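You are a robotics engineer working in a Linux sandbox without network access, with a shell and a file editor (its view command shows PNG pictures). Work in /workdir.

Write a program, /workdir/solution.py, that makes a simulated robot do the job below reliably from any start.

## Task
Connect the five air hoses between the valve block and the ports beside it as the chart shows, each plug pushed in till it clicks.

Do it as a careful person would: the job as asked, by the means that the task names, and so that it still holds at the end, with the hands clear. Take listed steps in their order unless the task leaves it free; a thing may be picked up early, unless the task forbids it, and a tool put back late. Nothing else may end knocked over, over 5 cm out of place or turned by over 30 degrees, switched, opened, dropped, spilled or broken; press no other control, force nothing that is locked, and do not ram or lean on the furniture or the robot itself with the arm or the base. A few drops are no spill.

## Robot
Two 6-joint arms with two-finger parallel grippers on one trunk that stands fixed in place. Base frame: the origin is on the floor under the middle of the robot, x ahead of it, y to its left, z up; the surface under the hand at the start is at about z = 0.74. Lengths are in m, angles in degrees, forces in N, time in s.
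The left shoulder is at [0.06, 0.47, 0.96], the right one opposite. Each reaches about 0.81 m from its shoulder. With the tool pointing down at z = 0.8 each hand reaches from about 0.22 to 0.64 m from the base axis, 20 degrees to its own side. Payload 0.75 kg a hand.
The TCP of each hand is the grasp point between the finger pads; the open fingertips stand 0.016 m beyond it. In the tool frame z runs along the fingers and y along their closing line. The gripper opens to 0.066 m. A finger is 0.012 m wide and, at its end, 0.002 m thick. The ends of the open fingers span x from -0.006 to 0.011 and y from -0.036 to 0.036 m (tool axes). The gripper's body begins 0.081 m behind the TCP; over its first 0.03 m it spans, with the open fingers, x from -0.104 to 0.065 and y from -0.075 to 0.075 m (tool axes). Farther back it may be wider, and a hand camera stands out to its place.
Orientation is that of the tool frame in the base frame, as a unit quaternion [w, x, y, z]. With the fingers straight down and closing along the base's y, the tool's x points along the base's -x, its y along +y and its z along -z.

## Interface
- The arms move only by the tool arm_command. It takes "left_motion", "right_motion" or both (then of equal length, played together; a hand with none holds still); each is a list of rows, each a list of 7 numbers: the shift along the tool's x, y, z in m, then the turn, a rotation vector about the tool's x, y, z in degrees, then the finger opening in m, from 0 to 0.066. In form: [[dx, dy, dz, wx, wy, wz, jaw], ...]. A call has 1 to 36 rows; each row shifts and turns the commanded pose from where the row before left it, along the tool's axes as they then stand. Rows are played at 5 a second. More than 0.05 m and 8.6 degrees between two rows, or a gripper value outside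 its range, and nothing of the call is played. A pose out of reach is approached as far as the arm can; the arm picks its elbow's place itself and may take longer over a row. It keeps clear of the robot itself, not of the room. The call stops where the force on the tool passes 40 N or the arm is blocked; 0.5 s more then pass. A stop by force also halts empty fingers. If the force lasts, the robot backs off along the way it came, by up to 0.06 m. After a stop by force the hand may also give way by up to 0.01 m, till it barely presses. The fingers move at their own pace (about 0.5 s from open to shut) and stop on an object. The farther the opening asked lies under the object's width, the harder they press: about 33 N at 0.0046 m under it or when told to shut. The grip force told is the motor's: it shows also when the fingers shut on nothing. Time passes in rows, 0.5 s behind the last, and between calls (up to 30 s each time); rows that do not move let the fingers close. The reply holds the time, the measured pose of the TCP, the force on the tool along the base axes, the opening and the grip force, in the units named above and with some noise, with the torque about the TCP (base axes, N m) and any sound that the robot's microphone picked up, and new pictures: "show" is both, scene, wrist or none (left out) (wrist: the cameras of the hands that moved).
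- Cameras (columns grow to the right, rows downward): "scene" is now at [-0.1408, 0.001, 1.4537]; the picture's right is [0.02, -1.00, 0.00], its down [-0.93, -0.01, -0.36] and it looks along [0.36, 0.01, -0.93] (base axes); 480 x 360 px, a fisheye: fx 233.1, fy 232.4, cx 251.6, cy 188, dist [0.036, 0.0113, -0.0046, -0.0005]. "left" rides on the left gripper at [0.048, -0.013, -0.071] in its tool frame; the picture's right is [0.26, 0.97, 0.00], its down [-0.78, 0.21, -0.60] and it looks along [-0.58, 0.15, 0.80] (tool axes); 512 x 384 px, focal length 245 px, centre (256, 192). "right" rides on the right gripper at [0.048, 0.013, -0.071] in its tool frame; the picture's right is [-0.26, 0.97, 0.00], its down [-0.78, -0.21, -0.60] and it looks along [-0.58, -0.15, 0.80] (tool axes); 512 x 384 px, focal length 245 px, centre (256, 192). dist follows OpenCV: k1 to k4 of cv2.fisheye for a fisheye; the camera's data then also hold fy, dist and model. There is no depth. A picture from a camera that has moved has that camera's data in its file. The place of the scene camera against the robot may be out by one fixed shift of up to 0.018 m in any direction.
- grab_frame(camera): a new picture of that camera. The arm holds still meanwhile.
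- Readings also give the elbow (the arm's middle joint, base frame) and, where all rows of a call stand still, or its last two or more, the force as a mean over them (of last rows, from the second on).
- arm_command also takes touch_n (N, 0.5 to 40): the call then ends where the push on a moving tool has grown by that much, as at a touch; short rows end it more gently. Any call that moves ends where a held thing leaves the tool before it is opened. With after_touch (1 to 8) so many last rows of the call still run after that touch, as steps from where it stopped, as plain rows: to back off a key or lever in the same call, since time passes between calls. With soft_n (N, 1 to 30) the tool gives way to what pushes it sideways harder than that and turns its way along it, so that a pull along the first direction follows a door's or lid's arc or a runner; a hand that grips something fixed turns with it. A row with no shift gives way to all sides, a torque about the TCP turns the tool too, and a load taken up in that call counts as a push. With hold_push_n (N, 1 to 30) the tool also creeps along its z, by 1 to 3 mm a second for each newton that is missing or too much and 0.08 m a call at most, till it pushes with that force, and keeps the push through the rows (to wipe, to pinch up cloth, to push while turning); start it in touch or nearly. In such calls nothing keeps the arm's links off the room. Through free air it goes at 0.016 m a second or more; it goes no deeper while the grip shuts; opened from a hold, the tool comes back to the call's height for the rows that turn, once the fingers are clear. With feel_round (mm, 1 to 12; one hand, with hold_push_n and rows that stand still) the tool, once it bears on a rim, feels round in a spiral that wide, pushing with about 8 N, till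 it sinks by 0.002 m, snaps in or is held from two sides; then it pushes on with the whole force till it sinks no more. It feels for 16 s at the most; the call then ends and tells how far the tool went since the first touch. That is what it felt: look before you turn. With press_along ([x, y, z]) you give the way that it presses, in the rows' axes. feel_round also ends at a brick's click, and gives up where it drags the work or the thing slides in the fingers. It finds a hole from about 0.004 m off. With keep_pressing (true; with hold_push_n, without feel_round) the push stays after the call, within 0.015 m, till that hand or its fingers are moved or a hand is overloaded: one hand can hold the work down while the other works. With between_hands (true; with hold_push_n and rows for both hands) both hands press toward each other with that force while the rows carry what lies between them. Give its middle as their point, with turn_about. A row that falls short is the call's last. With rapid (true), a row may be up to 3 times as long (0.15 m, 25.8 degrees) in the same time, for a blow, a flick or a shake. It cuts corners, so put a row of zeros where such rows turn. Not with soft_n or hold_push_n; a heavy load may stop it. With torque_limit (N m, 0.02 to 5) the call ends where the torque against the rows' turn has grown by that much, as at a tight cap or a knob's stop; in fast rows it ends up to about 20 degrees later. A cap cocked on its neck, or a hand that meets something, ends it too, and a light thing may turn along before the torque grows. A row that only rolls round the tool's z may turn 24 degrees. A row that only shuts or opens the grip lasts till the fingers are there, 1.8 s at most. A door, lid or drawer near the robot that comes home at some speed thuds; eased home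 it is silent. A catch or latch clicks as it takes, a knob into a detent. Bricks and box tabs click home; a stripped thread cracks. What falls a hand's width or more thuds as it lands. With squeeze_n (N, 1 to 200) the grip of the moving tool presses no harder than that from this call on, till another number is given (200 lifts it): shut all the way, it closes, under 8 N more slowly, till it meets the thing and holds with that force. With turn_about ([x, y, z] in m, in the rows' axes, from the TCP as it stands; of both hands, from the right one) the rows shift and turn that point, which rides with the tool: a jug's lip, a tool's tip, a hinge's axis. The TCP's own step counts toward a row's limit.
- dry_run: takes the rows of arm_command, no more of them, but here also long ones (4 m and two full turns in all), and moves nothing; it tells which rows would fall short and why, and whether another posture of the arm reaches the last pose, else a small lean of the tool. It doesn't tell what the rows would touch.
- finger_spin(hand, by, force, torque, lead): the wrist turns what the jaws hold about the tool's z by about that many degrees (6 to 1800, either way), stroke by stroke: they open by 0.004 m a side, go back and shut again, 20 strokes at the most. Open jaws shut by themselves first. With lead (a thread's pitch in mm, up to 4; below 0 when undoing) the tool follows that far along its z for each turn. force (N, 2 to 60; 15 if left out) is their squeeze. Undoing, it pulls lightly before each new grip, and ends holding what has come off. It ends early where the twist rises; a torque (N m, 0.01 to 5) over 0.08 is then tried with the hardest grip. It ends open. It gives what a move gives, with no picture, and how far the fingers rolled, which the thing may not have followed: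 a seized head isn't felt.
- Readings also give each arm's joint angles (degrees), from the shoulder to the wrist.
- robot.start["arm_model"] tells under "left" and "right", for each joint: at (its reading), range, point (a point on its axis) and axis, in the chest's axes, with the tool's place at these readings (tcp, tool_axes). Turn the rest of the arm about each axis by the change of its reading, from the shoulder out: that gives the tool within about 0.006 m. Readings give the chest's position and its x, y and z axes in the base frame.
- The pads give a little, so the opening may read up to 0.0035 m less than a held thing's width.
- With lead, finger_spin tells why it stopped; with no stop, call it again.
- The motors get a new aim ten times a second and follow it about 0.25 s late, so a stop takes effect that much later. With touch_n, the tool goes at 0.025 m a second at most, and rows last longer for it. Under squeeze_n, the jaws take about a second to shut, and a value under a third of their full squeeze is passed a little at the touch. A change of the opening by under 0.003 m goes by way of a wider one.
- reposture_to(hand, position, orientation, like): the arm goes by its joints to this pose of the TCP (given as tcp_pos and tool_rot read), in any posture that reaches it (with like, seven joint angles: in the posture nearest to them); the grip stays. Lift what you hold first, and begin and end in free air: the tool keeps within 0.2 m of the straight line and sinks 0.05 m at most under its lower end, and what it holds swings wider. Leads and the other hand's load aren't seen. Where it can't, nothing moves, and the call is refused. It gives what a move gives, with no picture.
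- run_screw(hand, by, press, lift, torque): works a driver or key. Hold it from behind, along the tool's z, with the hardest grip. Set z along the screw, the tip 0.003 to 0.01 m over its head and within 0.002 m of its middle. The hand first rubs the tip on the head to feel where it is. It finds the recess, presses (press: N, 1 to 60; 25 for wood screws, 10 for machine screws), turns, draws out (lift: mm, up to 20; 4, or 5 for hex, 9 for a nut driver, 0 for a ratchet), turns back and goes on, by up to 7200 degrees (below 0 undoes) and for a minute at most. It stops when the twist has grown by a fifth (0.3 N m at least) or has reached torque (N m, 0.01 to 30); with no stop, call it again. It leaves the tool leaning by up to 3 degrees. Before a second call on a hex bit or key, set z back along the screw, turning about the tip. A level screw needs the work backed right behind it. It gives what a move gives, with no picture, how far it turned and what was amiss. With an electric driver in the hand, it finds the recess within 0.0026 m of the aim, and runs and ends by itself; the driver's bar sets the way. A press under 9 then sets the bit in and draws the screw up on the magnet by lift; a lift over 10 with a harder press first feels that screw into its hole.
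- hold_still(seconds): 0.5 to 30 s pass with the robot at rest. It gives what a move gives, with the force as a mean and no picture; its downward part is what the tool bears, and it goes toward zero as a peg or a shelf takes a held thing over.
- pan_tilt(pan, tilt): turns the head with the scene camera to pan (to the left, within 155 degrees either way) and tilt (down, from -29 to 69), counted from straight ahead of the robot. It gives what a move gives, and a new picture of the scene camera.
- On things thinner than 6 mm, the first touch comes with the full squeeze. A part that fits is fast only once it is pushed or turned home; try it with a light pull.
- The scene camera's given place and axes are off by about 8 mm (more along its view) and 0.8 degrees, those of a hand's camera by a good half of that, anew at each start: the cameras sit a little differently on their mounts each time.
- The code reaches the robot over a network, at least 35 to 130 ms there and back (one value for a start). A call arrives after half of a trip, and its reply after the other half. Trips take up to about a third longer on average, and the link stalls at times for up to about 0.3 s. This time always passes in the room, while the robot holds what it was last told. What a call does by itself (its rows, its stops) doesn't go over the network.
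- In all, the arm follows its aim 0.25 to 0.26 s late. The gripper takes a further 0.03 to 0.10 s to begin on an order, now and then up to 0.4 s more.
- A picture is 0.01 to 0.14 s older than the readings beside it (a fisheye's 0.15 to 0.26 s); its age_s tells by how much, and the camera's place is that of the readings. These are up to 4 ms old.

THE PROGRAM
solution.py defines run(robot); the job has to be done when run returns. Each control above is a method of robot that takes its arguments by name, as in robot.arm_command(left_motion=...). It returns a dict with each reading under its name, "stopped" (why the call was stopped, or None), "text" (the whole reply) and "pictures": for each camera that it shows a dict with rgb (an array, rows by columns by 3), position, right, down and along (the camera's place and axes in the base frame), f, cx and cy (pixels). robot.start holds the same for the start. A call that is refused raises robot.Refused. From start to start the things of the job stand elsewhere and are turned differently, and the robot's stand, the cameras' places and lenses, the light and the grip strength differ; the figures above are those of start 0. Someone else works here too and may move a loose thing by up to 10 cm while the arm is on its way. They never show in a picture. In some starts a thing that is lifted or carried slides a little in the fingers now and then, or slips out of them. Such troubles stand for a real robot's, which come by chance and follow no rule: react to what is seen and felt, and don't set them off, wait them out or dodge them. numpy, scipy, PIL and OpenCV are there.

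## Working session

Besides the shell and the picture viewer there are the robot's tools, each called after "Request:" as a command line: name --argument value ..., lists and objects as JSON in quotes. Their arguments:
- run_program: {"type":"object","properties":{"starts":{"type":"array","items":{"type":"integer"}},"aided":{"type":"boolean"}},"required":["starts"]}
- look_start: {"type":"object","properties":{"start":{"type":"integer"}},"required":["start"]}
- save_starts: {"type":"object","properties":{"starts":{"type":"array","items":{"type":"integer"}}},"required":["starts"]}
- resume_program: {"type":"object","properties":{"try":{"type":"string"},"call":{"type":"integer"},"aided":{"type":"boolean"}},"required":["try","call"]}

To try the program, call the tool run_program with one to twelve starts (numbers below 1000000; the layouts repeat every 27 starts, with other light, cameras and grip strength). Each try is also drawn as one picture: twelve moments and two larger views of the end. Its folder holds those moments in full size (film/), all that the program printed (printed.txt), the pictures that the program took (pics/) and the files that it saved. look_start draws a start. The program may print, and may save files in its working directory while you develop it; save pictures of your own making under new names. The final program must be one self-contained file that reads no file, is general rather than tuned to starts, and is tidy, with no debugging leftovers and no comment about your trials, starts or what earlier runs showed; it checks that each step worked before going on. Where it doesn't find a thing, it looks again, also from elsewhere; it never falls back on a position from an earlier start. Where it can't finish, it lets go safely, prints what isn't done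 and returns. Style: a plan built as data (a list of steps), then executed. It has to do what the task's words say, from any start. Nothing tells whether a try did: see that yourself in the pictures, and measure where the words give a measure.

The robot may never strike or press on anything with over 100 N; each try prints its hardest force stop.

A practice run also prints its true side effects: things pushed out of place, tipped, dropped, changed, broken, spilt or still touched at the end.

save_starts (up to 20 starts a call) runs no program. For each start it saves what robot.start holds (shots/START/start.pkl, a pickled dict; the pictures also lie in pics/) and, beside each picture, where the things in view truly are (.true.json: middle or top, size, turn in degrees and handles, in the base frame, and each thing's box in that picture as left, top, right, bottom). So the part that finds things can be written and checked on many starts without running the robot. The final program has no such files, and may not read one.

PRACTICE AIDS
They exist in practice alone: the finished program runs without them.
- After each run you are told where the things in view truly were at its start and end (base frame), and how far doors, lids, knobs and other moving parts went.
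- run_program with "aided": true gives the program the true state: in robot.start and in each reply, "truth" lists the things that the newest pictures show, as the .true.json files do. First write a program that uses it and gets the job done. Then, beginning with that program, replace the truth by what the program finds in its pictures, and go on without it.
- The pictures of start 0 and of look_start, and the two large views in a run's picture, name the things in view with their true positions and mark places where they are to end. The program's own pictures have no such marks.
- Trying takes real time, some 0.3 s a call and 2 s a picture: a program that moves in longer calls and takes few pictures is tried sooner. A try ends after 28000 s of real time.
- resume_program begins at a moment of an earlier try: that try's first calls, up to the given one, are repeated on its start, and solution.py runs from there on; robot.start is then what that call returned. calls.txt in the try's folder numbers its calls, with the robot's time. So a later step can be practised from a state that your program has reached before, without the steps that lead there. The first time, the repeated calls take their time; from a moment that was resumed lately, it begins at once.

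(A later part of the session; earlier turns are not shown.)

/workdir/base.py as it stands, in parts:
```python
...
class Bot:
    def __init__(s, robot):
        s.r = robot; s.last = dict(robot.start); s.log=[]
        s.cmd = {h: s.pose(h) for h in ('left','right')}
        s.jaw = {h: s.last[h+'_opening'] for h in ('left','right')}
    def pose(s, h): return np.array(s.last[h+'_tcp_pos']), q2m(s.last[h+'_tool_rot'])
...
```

Request:
run_program --starts '[0,1,2,3,4,5,7,11,12,14,17,24]' --aided true

```text
start 0: the program ran to its end; ended at 23 s after 11 calls; force stops 0; side effects: none; picture: runs/005_start0/film.png
truly, at the start (base frame, m): blue air hose middle [0.455, 0.072, 0.743]; blue hose plug middle [0.475, 0.304, 0.748], turned 173.0 degrees; blue hose plug middle [0.431, -0.159, 0.748], turned 176.0 degrees; white air hose middle [0.461, -0.173, 0.743]; white hose plug middle [0.496, 0.058, 0.748], turned 172.0 degrees; white hose plug middle [0.427, -0.403, 0.748], turned 172.0 degrees; red air hose middle [0.425, 0.092, 0.744]; red hose plug middle [0.377, 0.32, 0.748], turned -167.0 degrees; red hose plug middle [0.481, -0.134, 0.748], turned -165.0 degrees; green air hose middle [0.347, -0.064, 0.743]; green hose plug middle [0.335, 0.168, 0.748], turned -177.0 degrees; green hose plug middle [0.359, -0.297, 0.748], turned -177.0 degrees; yellow air hose middle [0.291, -0.002, 0.743]; yellow hose plug middle [0.286, 0.231, 0.748], turned -179.0 degrees; yellow hose plug middle [0.295, -0.235, 0.748], turned -179.0 degrees
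truly, at the end (base frame, m): blue air hose middle [0.455, 0.072, 0.743]; blue hose plug middle [0.431, -0.159, 0.748], turned 176.0 degrees; white air hose middle [0.461, -0.173, 0.743]; white hose plug middle [0.496, 0.058, 0.748], turned 172.0 degrees; red air hose middle [0.425, 0.092, 0.744]; red hose plug middle [0.377, 0.32, 0.748], turned -167.0 degrees; red hose plug middle [0.481, -0.134, 0.748], turned -165.0 degrees; green air hose middle [0.347, -0.064, 0.743]; green hose plug middle [0.335, 0.168, 0.748], turned -177.0 degrees; green hose plug middle [0.359, -0.297, 0.748], turned -177.0 degrees; yellow air hose middle [0.291, -0.002, 0.743]; yellow hose plug middle [0.286, 0.231, 0.748], turned -179.0 degrees; yellow hose plug middle [0.295, -0.235, 0.748], turned -179.0 degrees; red-banded pack middle [0.307, -0.574, 0.765], turned 0.0 degrees; blue-banded pack middle [0.392, -0.574, 0.765], turned 0.0 degrees; yellow-banded pack middle [0.477, -0.574, 0.765], turned 0.0 degrees

start 1: the program ran to its end; ended at 23 s after 11 calls; force stops 0; side effects: none; picture: runs/005_start1/film.png
truly, at the start (base frame, m): blue air hose middle [0.481, 0.16, 0.744]; blue hose plug middle [0.498, 0.391, 0.748], turned 178.0 degrees; blue hose plug middle [0.475, -0.071, 0.748], turned -170.0 degrees; white air hose middle [0.488, 0.087, 0.744]; white hose plug middle [0.487, 0.319, 0.748], turned 180.0 degrees; white hose plug middle [0.487, -0.145, 0.748], turned 179.0 degrees; red air hose middle [0.433, 0.063, 0.743]; red hose plug middle [0.414, 0.295, 0.748], turned -175.0 degrees; red hose plug middle [0.452, -0.169, 0.748], turned -175.0 degrees; green air hose middle [0.441, -0.063, 0.743]; green hose plug middle [0.43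, 0.167, 0.752], turned -167.0 degrees; green hose plug middle [0.419, -0.295, 0.748], turned 173.0 degrees; yellow air hose middle [0.291, 0.174, 0.743]; yellow hose plug middle [0.291, 0.407, 0.748], turned 180.0 degrees; yellow hose plug middle [0.29, -0.059, 0.748], turned 180.0 degrees
truly, at the end (base frame, m): blue air hose middle [0.481, 0.16, 0.744]; blue hose plug middle [0.475, -0.071, 0.748], turned -170.0 degrees; white air hose middle [0.488, 0.087, 0.744]; white hose plug middle [0.487, -0.145, 0.748], turned 179.0 degrees; red air hose middle [0.433, 0.063, 0.743]; red hose plug middle [0.452, -0.169, 0.748], turned -175.0 degrees; green air hose middle [0.441, -0.063, 0.743]; green hose plug middle [0.43, 0.167, 0.752], turned -167.0 degrees; green hose plug middle [0.419, -0.295, 0.748], turned 173.0 degrees; yellow air hose middle [0.291, 0.174, 0.743]; yellow hose plug middle [0.291, 0.407, 0.748], turned 180.0 degrees; yellow hose plug middle [0.29, -0.059, 0.748], turned 180.0 degrees; red-banded pack middle [0.307, -0.474, 0.765], turned 0.0 degrees; blue-banded pack middle [0.392, -0.474, 0.765], turned 0.0 degrees; yellow-banded pack middle [0.477, -0.474, 0.765], turned 0.0 degrees; order carton left bottom flap middle [0.335, -0.71, 0.749], turned to 0.0 degrees (shut 90.0, open 0.0)
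truly, parts that move: order carton left bottom flap turns from 90 (shut) to 0 (open) degrees: 0 at the start, 0 to 0 on the way, 0 at the end

start 2: the program ran to its end; ended at 23 s after 11 calls; force stops 0; side effects: none; picture: runs/005_start2/film.png
truly, at the start (base frame, m): blue air hose middle [0.536, -0.12, 0.743]; blue hose plug middle [0.552, 0.112, 0.748], turned 176.0 degrees; blue hose plug middle [0.519, -0.353, 0.748], turned 176.0 degrees; white air hose middle [0.48, -0.129, 0.743]; white hose plug middle [0.476, 0.104, 0.748], turned -179.0 degrees; white hose plug middle [0.485, -0.362, 0.748], turned -179.0 degrees; red air hose middle [0.413, -0.046, 0.743]; red hose plug middle [0.417, 0.187, 0.748], turned 179.0 degrees; red hose plug middle [0.409, -0.279, 0.748], turned 179.0 degrees; green air hose middle [0.358, -0.244, 0.743]; green hose plug middle [0.387, -0.013, 0.748], turned 173.0 degrees; green hose plug middle [0.329, -0.475, 0.748], turned 173.0 degrees; yellow air hose middle [0.332, -0.125, 0.743]; yellow hose plug middle [0.336, 0.108, 0.748], turned 179.0 degrees; yellow hose plug middle [0.328, -0.358, 0.748], turned 179.0 degrees; blue-banded pack middle [0.442, -0.674, 0.765], turned 0.0 degrees
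truly, at the end (base frame, m): blue air hose middle [0.536, -0.12, 0.743]; blue hose plug middle [0.552, 0.112, 0.748], turned 176.0 degrees; white air hose middle [0.48, -0.129, 0.743]; white hose plug middle [0.476, 0.104, 0.748], turned -179.0 degrees; red air hose middle [0.413, -0.046, 0.743]; red hose plug middle [0.417, 0.187, 0.748], turned 179.0 degrees; red hose plug middle [0.409, -0.279, 0.748], turned 179.0 degrees; green air hose middle [0.358, -0.244, 0.743]; green hose plug middle [0.329, -0.475, 0.748], turned 173.0 degrees; yellow air hose middle [0.332, -0.125, 0.743]; yellow hose plug middle [0.336, 0.108, 0.748], turned 179.0 degrees; yellow hose plug middle [0.328, -0.358, 0.748], turned 179.0 degrees; red-banded pack middle [0.357, -0.674, 0.765], turned 0.0 degrees; blue-banded pack middle [0.442, -0.674, 0.765], turned 0.0 degrees; five-cup stack middle [0.57, 0.53, 0.773], turned -115.0 degrees; yellow-banded pack middle [0.527, -0.674, 0.765], turned 0.0 degrees

start 3: the program ran to its end; ended at 23 s after 11 calls; force stops 0; side effects: none; picture: runs/005_start3/film.png
truly, at the start (base frame, m): blue air hose middle [0.478, -0.03, 0.743]; blue hose plug middle [0.462, 0.203, 0.748], turned -176.0 degrees; blue hose plug middle [0.494, -0.262, 0.748], turned -176.0 degrees; white air hose middle [0.414, -0.007, 0.743]; white hose plug middle [0.419, 0.226, 0.748], turned 179.0 degrees; white hose plug middle [0.409, -0.24, 0.748], turned 179.0 degrees; red air hose middle [0.337, 0.046, 0.744]; red hose plug middle [0.339, 0.279, 0.748], turned -180.0 degrees; red hose plug middle [0.339, -0.186, 0.748], turned -172.0 degrees; green air hose middle [0.34, -0.059, 0.743]; green hose plug middle [0.308, 0.17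, 0.748], turned -175.0 degrees; green hose plug middle [0.364, -0.289, 0.748], turned -179.0 degrees; yellow air hose middle [0.287, 0.02, 0.743]; yellow hose plug middle [0.294, 0.253, 0.748], turned 178.0 degrees; yellow hose plug middle [0.28, -0.213, 0.748], turned 178.0 degrees; air line chart middle [0.713, 0.069, 0.923], turned -100.0 degrees
truly, at the end (base frame, m): blue air hose middle [0.478, -0.03, 0.743]; blue hose plug middle [0.494, -0.262, 0.748], turned -176.0 degrees; white air hose middle [0.414, -0.007, 0.743]; white hose plug middle [0.419, 0.226, 0.748], turned 179.0 degrees; white hose plug middle [0.409, -0.24, 0.748], turned 179.0 degrees; red air hose middle [0.337, 0.046, 0.744]; red hose plug middle [0.339, 0.279, 0.748], turned -180.0 degrees; red hose plug middle [0.339, -0.186, 0.748], turned -172.0 degrees; green air hose middle [0.34, -0.059, 0.743]; green hose plug middle [0.308, 0.17, 0.748], turned -175.0 degrees; green hose plug middle [0.364, -0.289, 0.748], turned -179.0 degrees; yellow air hose middle [0.287, 0.02, 0.743]; yellow hose plug middle [0.294, 0.253, 0.748], turned 178.0 degrees; yellow hose plug middle [0.28, -0.213, 0.748], turned 178.0 degrees; red-banded pack middle [0.307, -0.574, 0.765], turned 0.0 degrees; blue-banded pack middle [0.392, -0.574, 0.765], turned 0.0 degrees
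truly, parts that move: order carton left bottom flap turns from 90 (shut) to 0 (open) degrees: 0 at the start, 0 to 0 on the way, 0 at the end

start 4: the program ran to its end; ended at 24 s after 11 calls; force stops 0; side effects: none; picture: runs/005_start4/film.png
truly, at the start (base frame, m): blue air hose middle [0.469, 0.085, 0.743]; blue hose plug middle [0.473, 0.318, 0.748], turned 179.0 degrees; blue hose plug middle [0.465, -0.148, 0.748], turned 179.0 degrees; white air hose middle [0.433, -0.165, 0.743]; white hose plug middle [0.455, 0.067, 0.748], turned 178.0 degrees; white hose plug middle [0.401, -0.396, 0.748], turned 172.0 degrees; red air hose middle [0.431, 0.0, 0.744]; red hose plug middle [0.423, 0.233, 0.748], turned -179.0 degrees; red hose plug middle [0.466, -0.228, 0.748], turned -159.0 degrees; green air hose middle [0.354, 0.042, 0.743]; green hose plug middle [0.326, 0.274, 0.748], turned -173.0 degrees; green hose plug middle [0.383, -0.189, 0.748], turned -173.0 degrees; yellow air hose middle [0.278, 0.062, 0.743]; yellow hose plug middle [0.281, 0.295, 0.748], turned 179.0 degrees; yellow hose plug middle [0.276, -0.171, 0.748], turned 179.0 degrees
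truly, at the end (base frame, m): blue air hose middle [0.469, 0.085, 0.743]; blue hose plug middle [0.465, -0.148, 0.748], turned 179.0 degrees; white air hose middle [0.433, -0.165, 0.743]; white hose plug middle [0.455, 0.067, 0.748], turned 178.0 degrees; red air hose middle [0.431, 0.0, 0.744]; red hose plug middle [0.466, -0.228, 0.748], turned -159.0 degrees; green air hose middle [0.354, 0.042, 0.743]; green hose plug middle [0.326, 0.274, 0.748], turned -173.0 degrees; green hose plug middle [0.383, -0.189, 0.748], turned -173.0 degrees; yellow air hose middle [0.278, 0.062, 0.743]; yellow hose plug middle [0.281, 0.295, 0.748], turned 179.0 degrees; yellow hose plug middle [0.276, -0.171, 0.748], turned 179.0 degrees; red-banded pack middle [0.307, -0.574, 0.765], turned 0.0 degrees; blue-banded pack middle [0.392, -0.574, 0.765], turned 0.0 degrees; yellow-banded pack middle [0.477, -0.574, 0.765], turned 0.0 degrees; five-cup stack middle [0.52, 0.63, 0.773], turned -115.0 degrees

start 5: the program ran to its end; ended at 23 s after 11 calls; force stops 0; side effects: none; picture: runs/005_start5/film.png
truly, at the start (base frame, m): blue air hose middle [0.467, -0.029, 0.744]; blue hose plug middle [0.476, 0.201, 0.748], turned 170.0 degrees; blue hose plug middle [0.441, -0.254, 0.748], turned 158.0 degrees; white air hose middle [0.422, -0.184, 0.743]; white hose plug middle [0.498, 0.035, 0.748], turned 162.0 degrees; white hose plug middle [0.359, -0.408, 0.748], turned 163.0 degrees; red air hose middle [0.389, 0.017, 0.743]; red hose plug middle [0.394, 0.25, 0.748], turned 179.0 degrees; red hose plug middle [0.383, -0.216, 0.748], turned 179.0 degrees; green air hose middle [0.356, -0.079, 0.743]; green hose plug middle [0.34, 0.153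, 0.748], turned -176.0 degrees; green hose plug middle [0.371, -0.312, 0.748], turned -176.0 degrees; yellow air hose middle [0.278, 0.019, 0.743]; yellow hose plug middle [0.279, 0.252, 0.748], turned 180.0 degrees; yellow hose plug middle [0.278, -0.214, 0.748], turned 180.0 degrees; air line chart middle [0.713, -0.051, 0.923], turned -100.0 degrees
truly, at the end (base frame, m): blue air hose middle [0.467, -0.029, 0.744]; blue hose plug middle [0.476, 0.201, 0.748], turned 170.0 degrees; blue hose plug middle [0.441, -0.254, 0.748], turned 158.0 degrees; white air hose middle [0.422, -0.184, 0.743]; white hose plug middle [0.498, 0.035, 0.748], turned 162.0 degrees; white hose plug middle [0.359, -0.408, 0.748], turned 163.0 degrees; red air hose middle [0.389, 0.017, 0.743]; red hose plug middle [0.383, -0.216, 0.748], turned 179.0 degrees; green air hose middle [0.356, -0.079, 0.743]; green hose plug middle [0.34, 0.153, 0.748], turned -176.0 degrees; green hose plug middle [0.371, -0.312, 0.748], turned -176.0 degrees; yellow air hose middle [0.278, 0.019, 0.743]; yellow hose plug middle [0.279, 0.252, 0.748], turned 180.0 degrees; yellow hose plug middle [0.278, -0.214, 0.748], turned 180.0 degrees; red-banded pack middle [0.307, -0.624, 0.765], turned 0.0 degrees; blue-banded pack middle [0.392, -0.624, 0.765], turned 0.0 degrees

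start 7: the program ran to its end; ended at 24 s after 11 calls; force stops 0; side effects: none; picture: runs/005_start7/film.png
truly, at the start (base frame, m): blue air hose middle [0.498, -0.011, 0.744]; blue hose plug middle [0.516, 0.221, 0.748], turned 175.0 degrees; blue hose plug middle [0.463, -0.241, 0.748], turned 166.0 degrees; white air hose middle [0.487, -0.187, 0.743]; white hose plug middle [0.48, 0.045, 0.748], turned -179.0 degrees; white hose plug middle [0.493, -0.42, 0.748], turned -178.0 degrees; red air hose middle [0.38, -0.133, 0.743]; red hose plug middle [0.374, 0.097, 0.748], turned 174.0 degrees; red hose plug middle [0.384, -0.363, 0.748], turned 173.0 degrees; green air hose middle [0.41, -0.055, 0.744]; green hose plug middle [0.442, 0.173, 0.748], turned 178.0 degrees; green hose plug middle [0.337, -0.273, 0.748], turned 165.0 degrees; yellow air hose middle [0.294, -0.167, 0.743]; yellow hose plug middle [0.279, 0.066, 0.748], turned -176.0 degrees; yellow hose plug middle [0.309, -0.399, 0.748], turned -176.0 degrees
truly, at the end (base frame, m): blue air hose middle [0.498, -0.011, 0.744]; blue hose plug middle [0.463, -0.241, 0.748], turned 166.0 degrees; white air hose middle [0.487, -0.187, 0.743]; white hose plug middle [0.48, 0.045, 0.748], turned -179.0 degrees; red air hose middle [0.38, -0.133, 0.743]; red hose plug middle [0.374, 0.097, 0.748], turned 174.0 degrees; red hose plug middle [0.384, -0.363, 0.748], turned 173.0 degrees; green air hose middle [0.41, -0.055, 0.744]; green hose plug middle [0.442, 0.173, 0.748], turned 178.0 degrees; green hose plug middle [0.337, -0.273, 0.748], turned 165.0 degrees; yellow air hose middle [0.294, -0.167, 0.743]; yellow hose plug middle [0.279, 0.066, 0.748], turned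 -176.0 degrees; yellow hose plug middle [0.309, -0.399, 0.748], turned -176.0 degrees; red-banded pack middle [0.307, -0.674, 0.765], turned 0.0 degrees; blue-banded pack middle [0.392, -0.674, 0.765], turned 0.0 degrees; five-cup stack middle [0.52, 0.53, 0.773], turned -115.0 degrees

start 11: the program ran to its end; ended at 23 s after 11 calls; force stops 0; side effects: none; picture: runs/005_start11/film.png
truly, at the start (base frame, m): blue air hose middle [0.456, 0.044, 0.743]; blue hose plug middle [0.469, 0.276, 0.748], turned 176.0 degrees; blue hose plug middle [0.44, -0.188, 0.748], turned 171.0 degrees; white air hose middle [0.45, -0.181, 0.744]; white hose plug middle [0.411, 0.048, 0.748], turned -178.0 degrees; white hose plug middle [0.497, -0.409, 0.748], turned -169.0 degrees; red air hose middle [0.434, -0.062, 0.745]; red hose plug middle [0.498, 0.157, 0.748], turned 180.0 degrees; red hose plug middle [0.34, -0.275, 0.748], turned 158.0 degrees; green air hose middle [0.374, -0.211, 0.743]; green hose plug middle [0.338, 0.019, 0.748], turned -173.0 degrees; green hose plug middle [0.41, -0.441, 0.748], turned -172.0 degrees; yellow air hose middle [0.374, -0.079, 0.743]; yellow hose plug middle [0.338, 0.15, 0.748], turned -168.0 degrees; yellow hose plug middle [0.431, -0.304, 0.748], turned -165.0 degrees
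truly, at the end (base frame, m): blue air hose middle [0.456, 0.044, 0.743]; blue hose plug middle [0.44, -0.188, 0.748], turned 171.0 degrees; white air hose middle [0.45, -0.181, 0.744]; red air hose middle [0.434, -0.062, 0.745]; red hose plug middle [0.498, 0.157, 0.748], turned 180.0 degrees; red hose plug middle [0.34, -0.275, 0.748], turned 158.0 degrees; green air hose middle [0.374, -0.211, 0.743]; green hose plug middle [0.338, 0.019, 0.748], turned -173.0 degrees; green hose plug middle [0.41, -0.441, 0.748], turned -172.0 degrees; yellow air hose middle [0.374, -0.079, 0.743]; yellow hose plug middle [0.338, 0.15, 0.748], turned -168.0 degrees; yellow hose plug middle [0.431, -0.304, 0.748], turned -165.0 degrees; red-banded pack middle [0.307, -0.624, 0.765], turned 0.0 degrees; blue-banded pack middle [0.392, -0.624, 0.765], turned 0.0 degrees; yellow-banded pack middle [0.477, -0.624, 0.765], turned 0.0 degrees; five-cup stack middle [0.52, 0.58, 0.773], turned -115.0 degrees

start 12: the program ran to its end; ended at 23 s after 11 calls; force stops 0; side effects: none; picture: runs/005_start12/film.png
truly, at the start (base frame, m): blue air hose middle [0.468, -0.008, 0.744]; blue hose plug middle [0.512, 0.221, 0.748], turned 170.0 degrees; blue hose plug middle [0.4, -0.23, 0.748], turned 158.0 degrees; white air hose middle [0.454, -0.203, 0.744]; white hose plug middle [0.486, 0.027, 0.748], turned 171.0 degrees; white hose plug middle [0.426, -0.435, 0.748], turned 175.0 degrees; red air hose middle [0.469, -0.126, 0.743]; red hose plug middle [0.471, 0.106, 0.748], turned 176.0 degrees; red hose plug middle [0.491, -0.357, 0.748], turned -172.0 degrees; green air hose middle [0.316, -0.2, 0.743]; green hose plug middle [0.337, 0.032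, 0.748], turned 175.0 degrees; green hose plug middle [0.296, -0.432, 0.748], turned 175.0 degrees; yellow air hose middle [0.294, -0.052, 0.743]; yellow hose plug middle [0.307, 0.18, 0.748], turned 177.0 degrees; yellow hose plug middle [0.281, -0.285, 0.748], turned 177.0 degrees
truly, at the end (base frame, m): blue air hose middle [0.468, -0.008, 0.744]; blue hose plug middle [0.4, -0.23, 0.748], turned 158.0 degrees; white air hose middle [0.454, -0.203, 0.744]; white hose plug middle [0.486, 0.027, 0.748], turned 171.0 degrees; white hose plug middle [0.426, -0.435, 0.748], turned 175.0 degrees; red air hose middle [0.469, -0.126, 0.743]; red hose plug middle [0.471, 0.106, 0.748], turned 176.0 degrees; green air hose middle [0.316, -0.2, 0.743]; green hose plug middle [0.337, 0.032, 0.748], turned 175.0 degrees; green hose plug middle [0.296, -0.432, 0.748], turned 175.0 degrees; yellow air hose middle [0.294, -0.052, 0.743]; yellow hose plug middle [0.307, 0.18, 0.748], turned 177.0 degrees; yellow hose plug middle [0.281, -0.285, 0.748], turned 177.0 degrees; red-banded pack middle [0.307, -0.674, 0.765], turned 0.0 degrees; blue-banded pack middle [0.392, -0.674, 0.765], turned 0.0 degrees; five-cup stack middle [0.52, 0.53, 0.773], turned -115.0 degrees

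start 14: the program crashed; ended at 0 s after 1 calls; force stops 0; side effects: none; picture: runs/005_start14/film.png
truly, at the start (base frame, m): blue air hose middle [0.476, 0.071, 0.743]; blue hose plug middle [0.48, 0.304, 0.748], turned 179.0 degrees; blue hose plug middle [0.471, -0.162, 0.748], turned 179.0 degrees; white air hose middle [0.377, -0.048, 0.743]; white hose plug middle [0.392, 0.184, 0.748], turned 177.0 degrees; white hose plug middle [0.363, -0.281, 0.748], turned 176.0 degrees; red air hose middle [0.438, -0.068, 0.743]; red hose plug middle [0.465, 0.164, 0.748], turned 172.0 degrees; red hose plug middle [0.408, -0.298, 0.748], turned 172.0 degrees; green air hose middle [0.314, -0.065, 0.743]; green hose plug middle [0.34, 0.166, 0.748], turned 174.0 degrees; green hose plug middle [0.288, -0.297, 0.748], turned 174.0 degrees; yellow air hose middle [0.311, 0.088, 0.743]; yellow hose plug middle [0.345, 0.318, 0.748], turned 172.0 degrees; yellow hose plug middle [0.277, -0.143, 0.748], turned 172.0 degrees
truly, at the end (base frame, m): blue air hose middle [0.476, 0.071, 0.743]; blue hose plug middle [0.48, 0.304, 0.748], turned 179.0 degrees; blue hose plug middle [0.471, -0.162, 0.748], turned 179.0 degrees; white air hose middle [0.377, -0.048, 0.743]; white hose plug middle [0.392, 0.184, 0.748], turned 177.0 degrees; white hose plug middle [0.363, -0.281, 0.748], turned 176.0 degrees; red air hose middle [0.438, -0.068, 0.743]; red hose plug middle [0.465, 0.164, 0.748], turned 172.0 degrees; red hose plug middle [0.408, -0.298, 0.748], turned 172.0 degrees; green air hose middle [0.314, -0.065, 0.743]; green hose plug middle [0.34, 0.166, 0.748], turned 174.0 degrees; green hose plug middle [0.288, -0.297, 0.748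], turned 174.0 degrees; yellow air hose middle [0.311, 0.088, 0.743]; yellow hose plug middle [0.345, 0.318, 0.748], turned 172.0 degrees; yellow hose plug middle [0.277, -0.143, 0.748], turned 172.0 degrees
Traceback (most recent call last):
  File "solution.py", line 42, in run
    b.move('left',[0.25,0.45,1.0],tool_rot(0))
    ~~~~~~^^^^^^^^^^^^^^^^^^^^^^^^^^^^^^^^^^^^
  File "solution.py", line 31, in move
    rep=s.take(s.r.arm_command(**{h+'_motion':rows}, **kw), tag)
               ~~~~~~~~~~~~~~~^^^^^^^^^^^^^^^^^^^^^^^^^^^^
Refused: 0.0661 is not a number from 0 to 0.066

start 17: the program ran to its end; ended at 24 s after 11 calls; force stops 0; side effects: none; picture: runs/005_start17/film.png
truly, at the start (base frame, m): blue air hose middle [0.492, 0.17, 0.743]; blue hose plug middle [0.504, 0.402, 0.748], turned 176.0 degrees; blue hose plug middle [0.491, -0.063, 0.748], turned -178.0 degrees; white air hose middle [0.475, -0.044, 0.744]; white hose plug middle [0.501, 0.188, 0.748], turned 174.0 degrees; white hose plug middle [0.453, -0.276, 0.748], turned 175.0 degrees; red air hose middle [0.433, 0.059, 0.743]; red hose plug middle [0.465, 0.286, 0.748], turned -179.0 degrees; red hose plug middle [0.335, -0.147, 0.748], turned 146.0 degrees; green air hose middle [0.362, 0.1, 0.743]; green hose plug middle [0.384, 0.331, 0.748], turned 176.0 degrees; green hose plug middle [0.31, -0.125, 0.748], turned 159.0 degrees; yellow air hose middle [0.274, 0.183, 0.743]; yellow hose plug middle [0.265, 0.416, 0.748], turned -178.0 degrees; yellow hose plug middle [0.283, -0.05, 0.748], turned -178.0 degrees
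truly, at the end (base frame, m): blue air hose middle [0.492, 0.17, 0.743]; blue hose plug middle [0.491, -0.063, 0.748], turned -178.0 degrees; white air hose middle [0.475, -0.044, 0.744]; red air hose middle [0.433, 0.059, 0.743]; red hose plug middle [0.335, -0.147, 0.748], turned 146.0 degrees; green air hose middle [0.362, 0.1, 0.743]; green hose plug middle [0.384, 0.331, 0.748], turned 176.0 degrees; green hose plug middle [0.31, -0.125, 0.748], turned 159.0 degrees; yellow air hose middle [0.274, 0.183, 0.743]; yellow hose plug middle [0.265, 0.416, 0.748], turned -178.0 degrees; yellow hose plug middle [0.283, -0.05, 0.748], turned -178.0 degrees; red-banded pack middle [0.307, -0.474, 0.765], turned 0.0 degrees; blue-banded pack middle [0.392, -0.474, 0.765], turned 0.0 degrees; yellow-banded pack middle [0.477, -0.474, 0.765], turned 0.0 degrees; order carton left bottom flap middle [0.335, -0.71, 0.749], turned to 0.0 degrees (shut 90.0, open 0.0); green-banded pack middle [0.562, -0.474, 0.765], turned 0.0 degrees
truly, parts that move: order carton left bottom flap turns from 90 (shut) to 0 (open) degrees: 0 at the start, 0 to 0 on the way, 0 at the end

start 24: the program ran to its end; ended at 23 s after 11 calls; force stops 0; side effects: none; picture: runs/005_start24/film.png
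truly, at the start (base frame, m): blue air hose middle [0.471, -0.063, 0.743]; blue hose plug middle [0.469, 0.17, 0.748], turned -179.0 degrees; blue hose plug middle [0.475, -0.295, 0.748], turned -173.0 degrees; white air hose middle [0.497, -0.207, 0.744]; white hose plug middle [0.453, 0.019, 0.748], turned -177.0 degrees; white hose plug middle [0.532, -0.436, 0.748], turned -175.0 degrees; red air hose middle [0.414, -0.029, 0.743]; red hose plug middle [0.394, 0.204, 0.748], turned -175.0 degrees; red hose plug middle [0.434, -0.261, 0.748], turned -175.0 degrees; green air hose middle [0.383, -0.176, 0.744]; green hose plug middle [0.39, 0.056, 0.748], turned -174.0 degrees; green hose plug middle [0.364, -0.408, 0.748], turned 176.0 degrees; yellow air hose middle [0.381, -0.148, 0.743]; yellow hose plug middle [0.341, 0.075, 0.748], turned 173.0 degrees; yellow hose plug middle [0.423, -0.372, 0.748], turned 179.0 degrees
truly, at the end (base frame, m): blue air hose middle [0.471, -0.063, 0.743]; blue hose plug middle [0.469, 0.17, 0.748], turned -179.0 degrees; white air hose middle [0.497, -0.207, 0.744]; white hose plug middle [0.453, 0.019, 0.748], turned -177.0 degrees; white hose plug middle [0.532, -0.436, 0.748], turned -175.0 degrees; red air hose middle [0.414, -0.029, 0.743]; red hose plug middle [0.394, 0.204, 0.748], turned -175.0 degrees; green air hose middle [0.383, -0.176, 0.744]; green hose plug middle [0.39, 0.056, 0.748], turned -174.0 degrees; green hose plug middle [0.364, -0.408, 0.748], turned 176.0 degrees; yellow air hose middle [0.381, -0.148, 0.743]; yellow hose plug middle [0.341, 0.075, 0.748], turned 173.0 degrees; yellow hose plug middle [0.423, -0.372, 0.748], turned 179.0 degrees; red-banded pack middle [0.357, -0.674,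 0.765], turned 0.0 degrees; blue-banded pack middle [0.442, -0.674, 0.765], turned 0.0 degrees; five-cup stack middle [0.57, 0.53, 0.773], turned -115.0 degrees
```

```bash
cd /workdir; sed -i "s/s.jaw = {h: s.last\[h+'_opening'\]/s.jaw = {h: min(0.066,s.last[h+'_opening'])/" base.py
cat > util.py <<'E'
import numpy as np, cv2, pickle, glob
from scipy.spatial.transform import Rotation as Rot
np.set_printoptions(precision=4, suppress=True, linewidth=160)
def axes(p): return np.array([p['right'],p['down'],p['along']])
def proj(p,X):
    c=(np.asarray(X)-p['position'])@axes(p).T
    if 'dist' in p:
        r=np.hypot(c[...,0],c[...,1])+1e-12; th=np.arctan2(r,c[...,2]); k=p['dist']
        td=th*(1+k[0]*th**2+k[1]*th**4+k[2]*th**6+k[3]*th**8)
        return np.stack([p['cx']+p['f']*td*c[...,0]/r,p['cy']+p['fy']*td*c[...,1]/r],-1)
    z=np.maximum(c[...,2],1e-4)
    return np.stack([p['cx']+p['f']*c[...,0]/z,p['cy']+p['f']*c[...,1]/z],-1)
def ray(p,u):
    d=np.array([(u[0]-p['cx'])/p['f'],(u[1]-p['cy'])/p['f'],1])@axes(p); return d/np.linalg.norm(d)
def ortho(p,x0,x1,y0,y1,z,res):
    xs=np.arange(x1,x0,-res); ys=np.arange(y1,y0,-res)
    X=np.stack([*np.meshgrid(xs,ys,indexing='ij'),np.full((len(xs),len(ys)),z)],-1)
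    u=proj(p,X).astype(np.float32)
    return cv2.remap(p['rgb'],u[...,0],u[...,1],cv2.INTER_CUBIC)
def grid(ims,cols):
    ims=list(ims)
    while len(ims)%cols: ims.append(ims[0]*0)
    return np.vstack([np.hstack(ims[i:i+cols]) for i in range(0,len(ims),cols)])
def wr(n,im): cv2.imwrite(f'/workdir/v/{n}.png',np.ascontiguousarray(im[...,::-1]) if im.ndim==3 else im)
def load(d): return pickle.load(open(f'/workdir/runs/{d}/log.pkl','rb'))
def txt(im,t,p=(4,14),c=(255,255,0),s=0.5):
    im=np.ascontiguousarray(im); cv2.putText(im,str(t),p,0,s,c,1,cv2.LINE_AA); return im
E
python3 - <<'E'
from util import *
ims=[];fr=[]
for s in [0,1,2,3,4,5,7,11,12,17,24]:
    L=load(f'005_start{s}')
    p=[r for t,r in L if t=='scene'][0]['pictures']['scene']
    ims.append(txt(ortho(p,0.2,0.72,-0.6,0.5,0.75,0.002),s))
    if s in(1,2,5):
        for t,r in L:
            if t=='front': fr.append(txt(list(r['pictures'].values())[0]['rgb'][::-1,::-1][100:],s))
wr('a',grid(ims,3)); wr('b',grid([fr[i*4+j] for i in range(3) for j in (0,1,3,2)],4))
E
```

```text
(no output)
```

View /workdir/v/a.png

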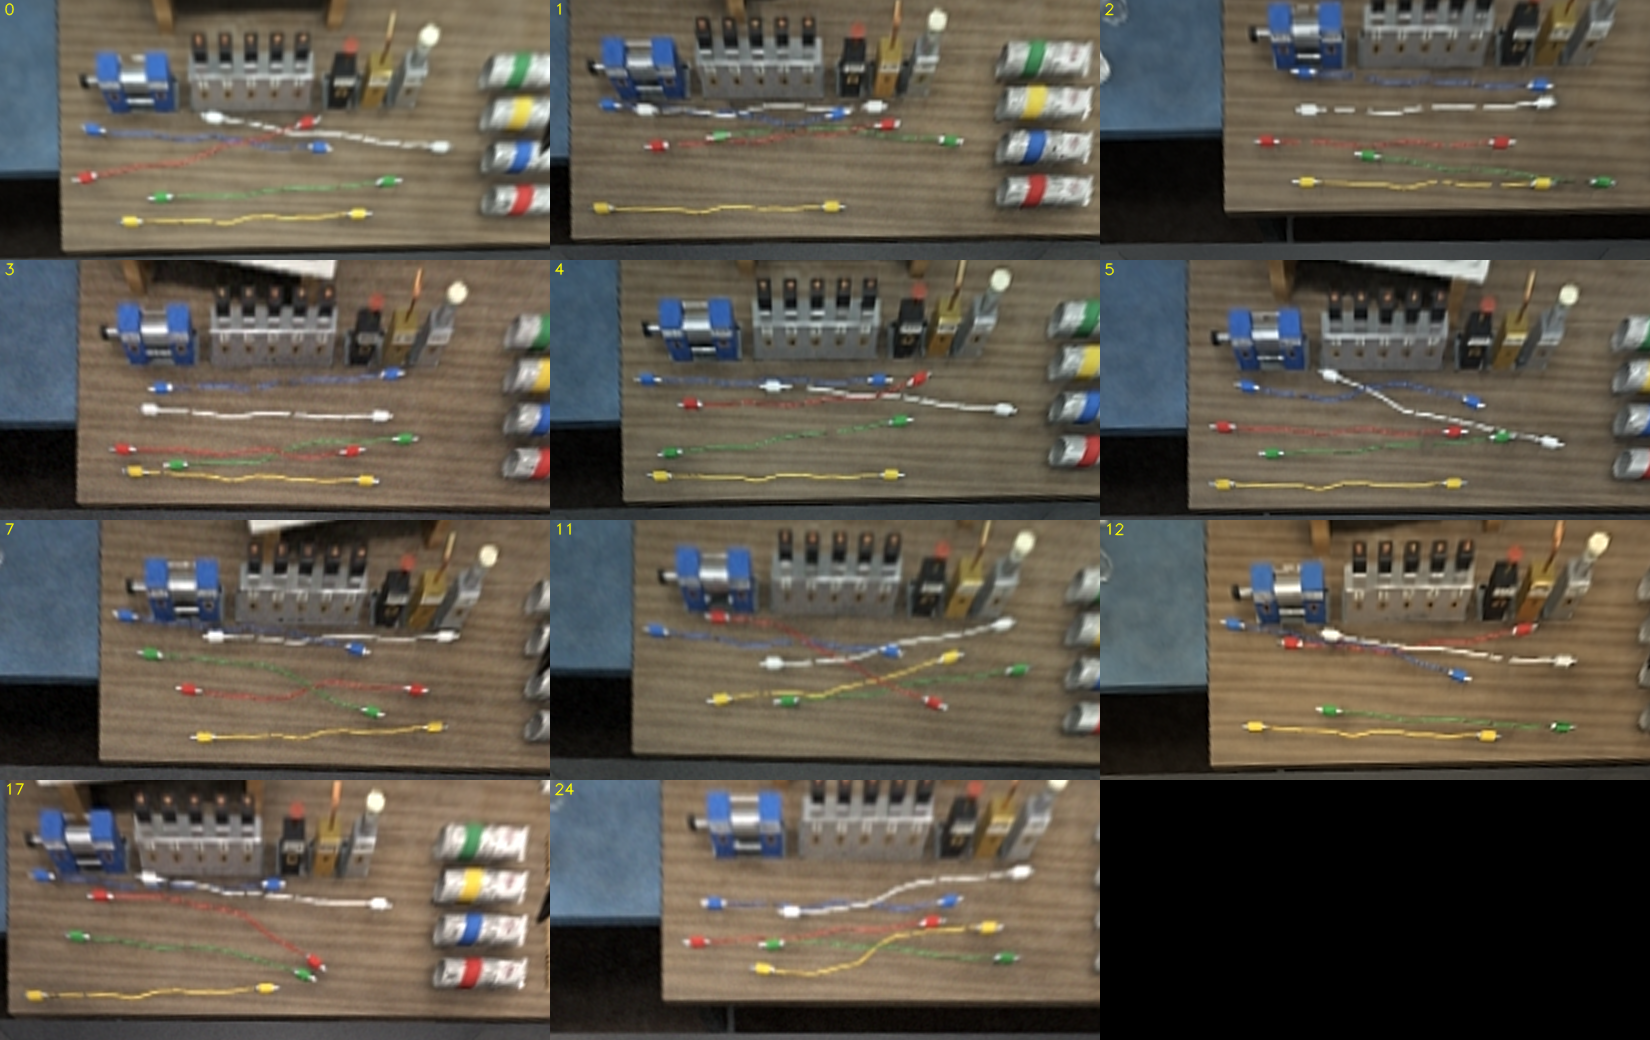

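View /workdir/v/b.png

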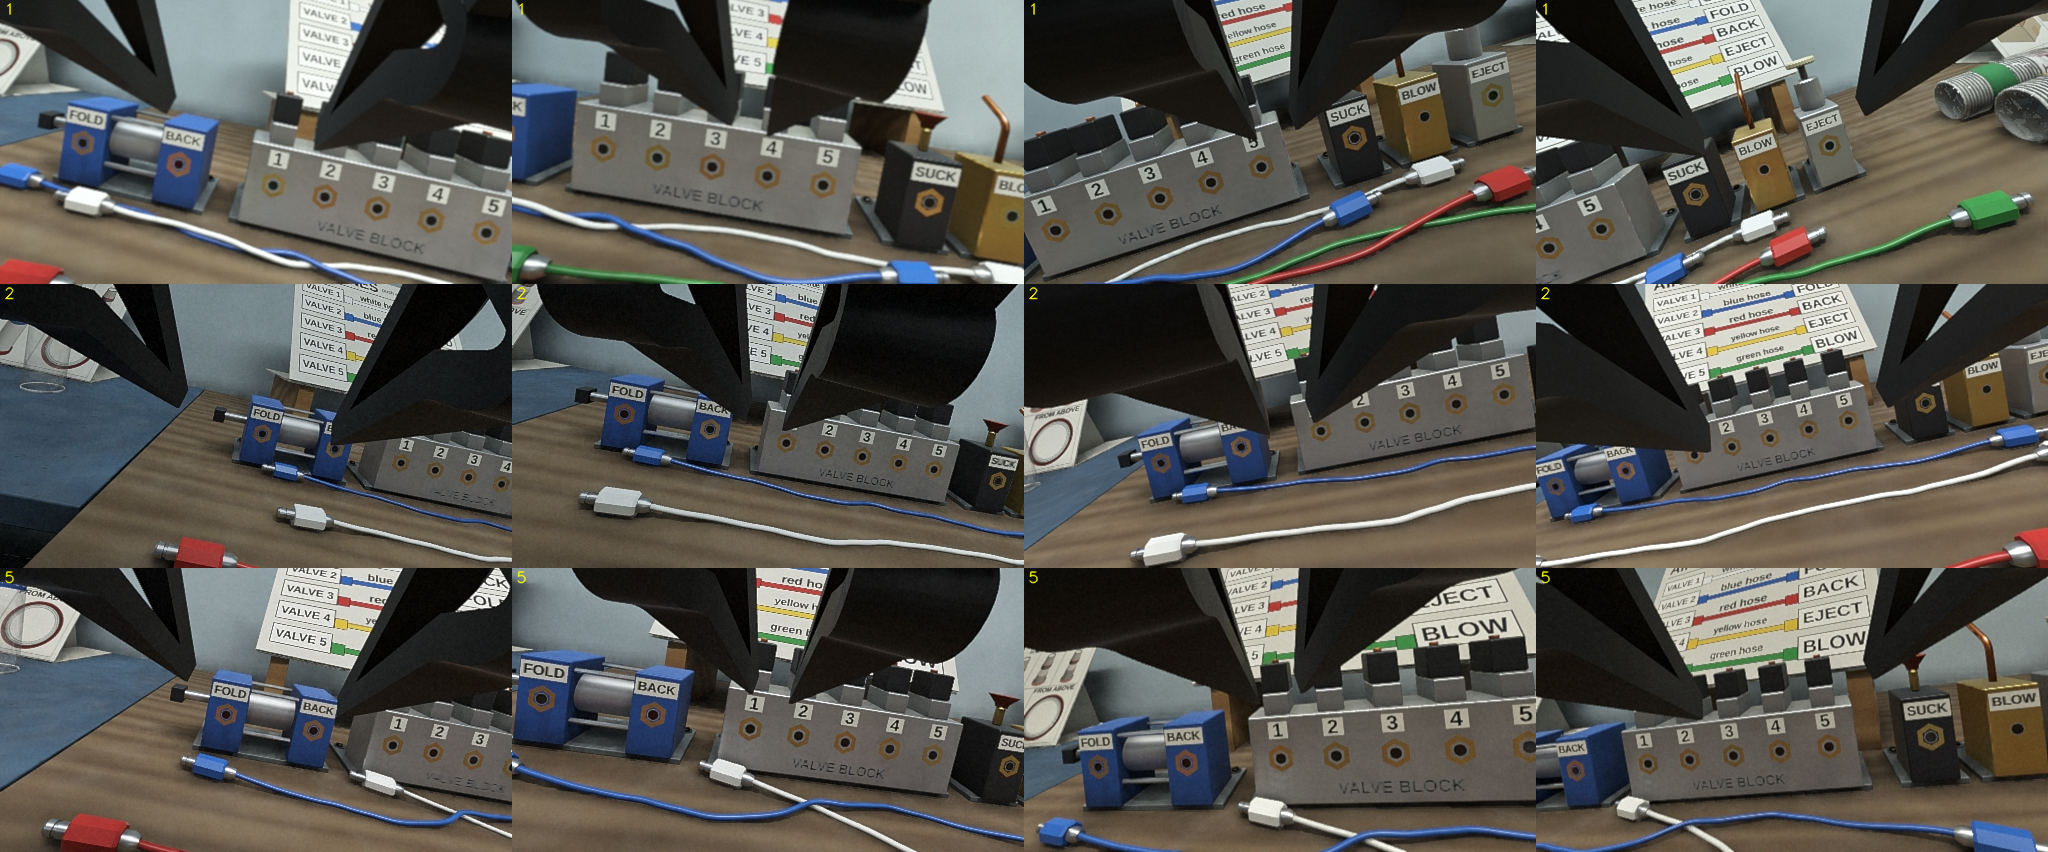

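```bash
cd /workdir; cat > holes0.py <<'E'
from util import *
from scipy import ndimage as ndi
def holes(rgb):
    g=np.log(rgb.astype(np.float32).mean(2)+12)
    f=cv2.GaussianBlur(rgb.astype(np.float32),(0,0),0.8)
    brass=np.log((f[...,0]+8)/(f[...,2]+8))
    out=[]
    sig=2.0*1.25**np.arange(8)
    D=np.stack([ndi.gaussian_laplace(g,s)*s*s for s in sig])
    mx=ndi.maximum_filter(D,size=(3,5,5))
    a=np.linspace(0,2*np.pi,24,endpoint=False)
    for k,y,x in zip(*np.nonzero((D==mx)&(D>0.3))):
        r=sig[k]*1.414
        rr=np.linspace(1.2,2.8,7)[:,None]*r
        b=ndi.map_coordinates(brass,[y+rr*np.sin(a),x+rr*np.cos(a)],order=1).max(0)
        l=ndi.map_coordinates(g,[y+rr*np.sin(a),x+rr*np.cos(a)],order=1).max(0)
        if np.percentile(b,10)-brass[y,x]>0.35 and np.percentile(l,5)-g[y,x]>0.5 and 1<x<510 and 1<y<382:
            d=D[k]; dx=(d[y,x+1]-d[y,x-1])/2/(2*d[y,x]-d[y,x+1]-d[y,x-1]); dy=(d[y+1,x]-d[y-1,x])/2/(2*d[y,x]-d[y+1,x]-d[y-1,x])
            out.append((x+dx,y+dy,r,D[k,y,x]))
    return out
OFF={0:(0,0),1:(0,.1),2:(.05,-.1),3:(0,0),4:(0,0),5:(0,-.05),7:(0,-.1),11:(0,-.05),12:(0,-.1),17:(0,.1),24:(.05,-.1)}
if __name__=='__main__':
  ims=[]
  for s in [0,1,3,4,17]:
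    for t,r in load(f'005_start{s}'):
        if t!='front': continue
        p=list(r['pictures'].values())[0]
        o=[]
        for h in holes(p['rgb']):
            d=ray(p,h); X=p['position']+d*(0.52+OFF[s][0]-p['position'][0])/d[0]
            o.append((round((X[1]-OFF[s][1])*1000),round(X[2]*1000)))
        print(s,sorted(o)[::-1])
  L=load('004_start0')
  for t,r in L:
    for c,p in r['pictures'].items():
        if c=='scene' or p['position'][0]<0.38: continue
        ys=np.arange(p['position'][1]+0.11,p['position'][1]-0.11,-0.00025)[:880]; zs=np.arange(0.86,0.72,-0.00025)
        Y,Z=np.meshgrid(ys,zs); u=proj(p,np.stack([Y*0+0.52,Y,Z],-1)).astype(np.float32)
        ims.append(txt(cv2.remap(p['rgb'],u[...,0],u[...,1],cv2.INTER_CUBIC),f'{ys[0]:.4f}'))
  wr('a',grid(ims[:4],2))
E
python3 holes0.py
```

```text
0 [(116, 928), (-59, 764)]
0 [(13, 768), (-37, 769), (-88, 770), (-139, 771)]
0 [(-60, 777), (-106, 778), (-142, 929), (-144, 929), (-194, 780), (-260, 781), (-326, 783)]
0 [(197, 770), (28, 779), (-18, 779), (-65, 779), (-112, 779), (-200, 779)]
1 [(37, 772), (-123, 767), (-181, 766)]
1 [(43, 781), (-2, 781), (-245, 782), (-324, 782)]
1 [(-2, 760), (-60, 768), (-161, 782), (-208, 940), (-231, 792), (-296, 801)]
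1 [(115, 771), (-40, 789), (-87, 795), (-133, 940), (-172, 804), (-232, 812), (-290, 818)]
3 [(183, 935), (78, 791), (35, 794), (-7, 797), (-48, 800), (-88, 802)]
3 [(168, 771), (77, 777), (30, 780), (-15, 783), (-60, 786), (-103, 789), (-183, 794)]
3 [(71, 772), (-33, 774), (-68, 946), (-84, 775), (-178, 777), (-249, 779), (-317, 780)]
3 [(194, 778), (96, 778), (46, 778), (-4, 779), (-10, 943), (-53, 779), (-102, 779), (-193, 780)]
4 [(129, 927), (97, 717), (62, 785), (38, 715), (20, 785), (-21, 785), (-62, 784)]
4 [(193, 780), (102, 779), (55, 778), (45, 921), (41, 921), (9, 778), (-35, 778), (-79, 777), (-160, 776)]
4 [(53, 774), (-157, 929), (-188, 774), (-256, 775), (-323, 774)]
4 [(86, 781), (-58, 779), (-192, 776)]
17 [(135, 937), (35, 932), (-177, 779)]
17 [(54, 764), (4, 766), (-46, 767), (-183, 771), (-248, 773)]
17 [(-33, 777), (-140, 779), (-217, 780)]
17 [(90, 786), (35, 786), (-19, 786), (-168, 786), (-237, 786), (-305, 787)]
```

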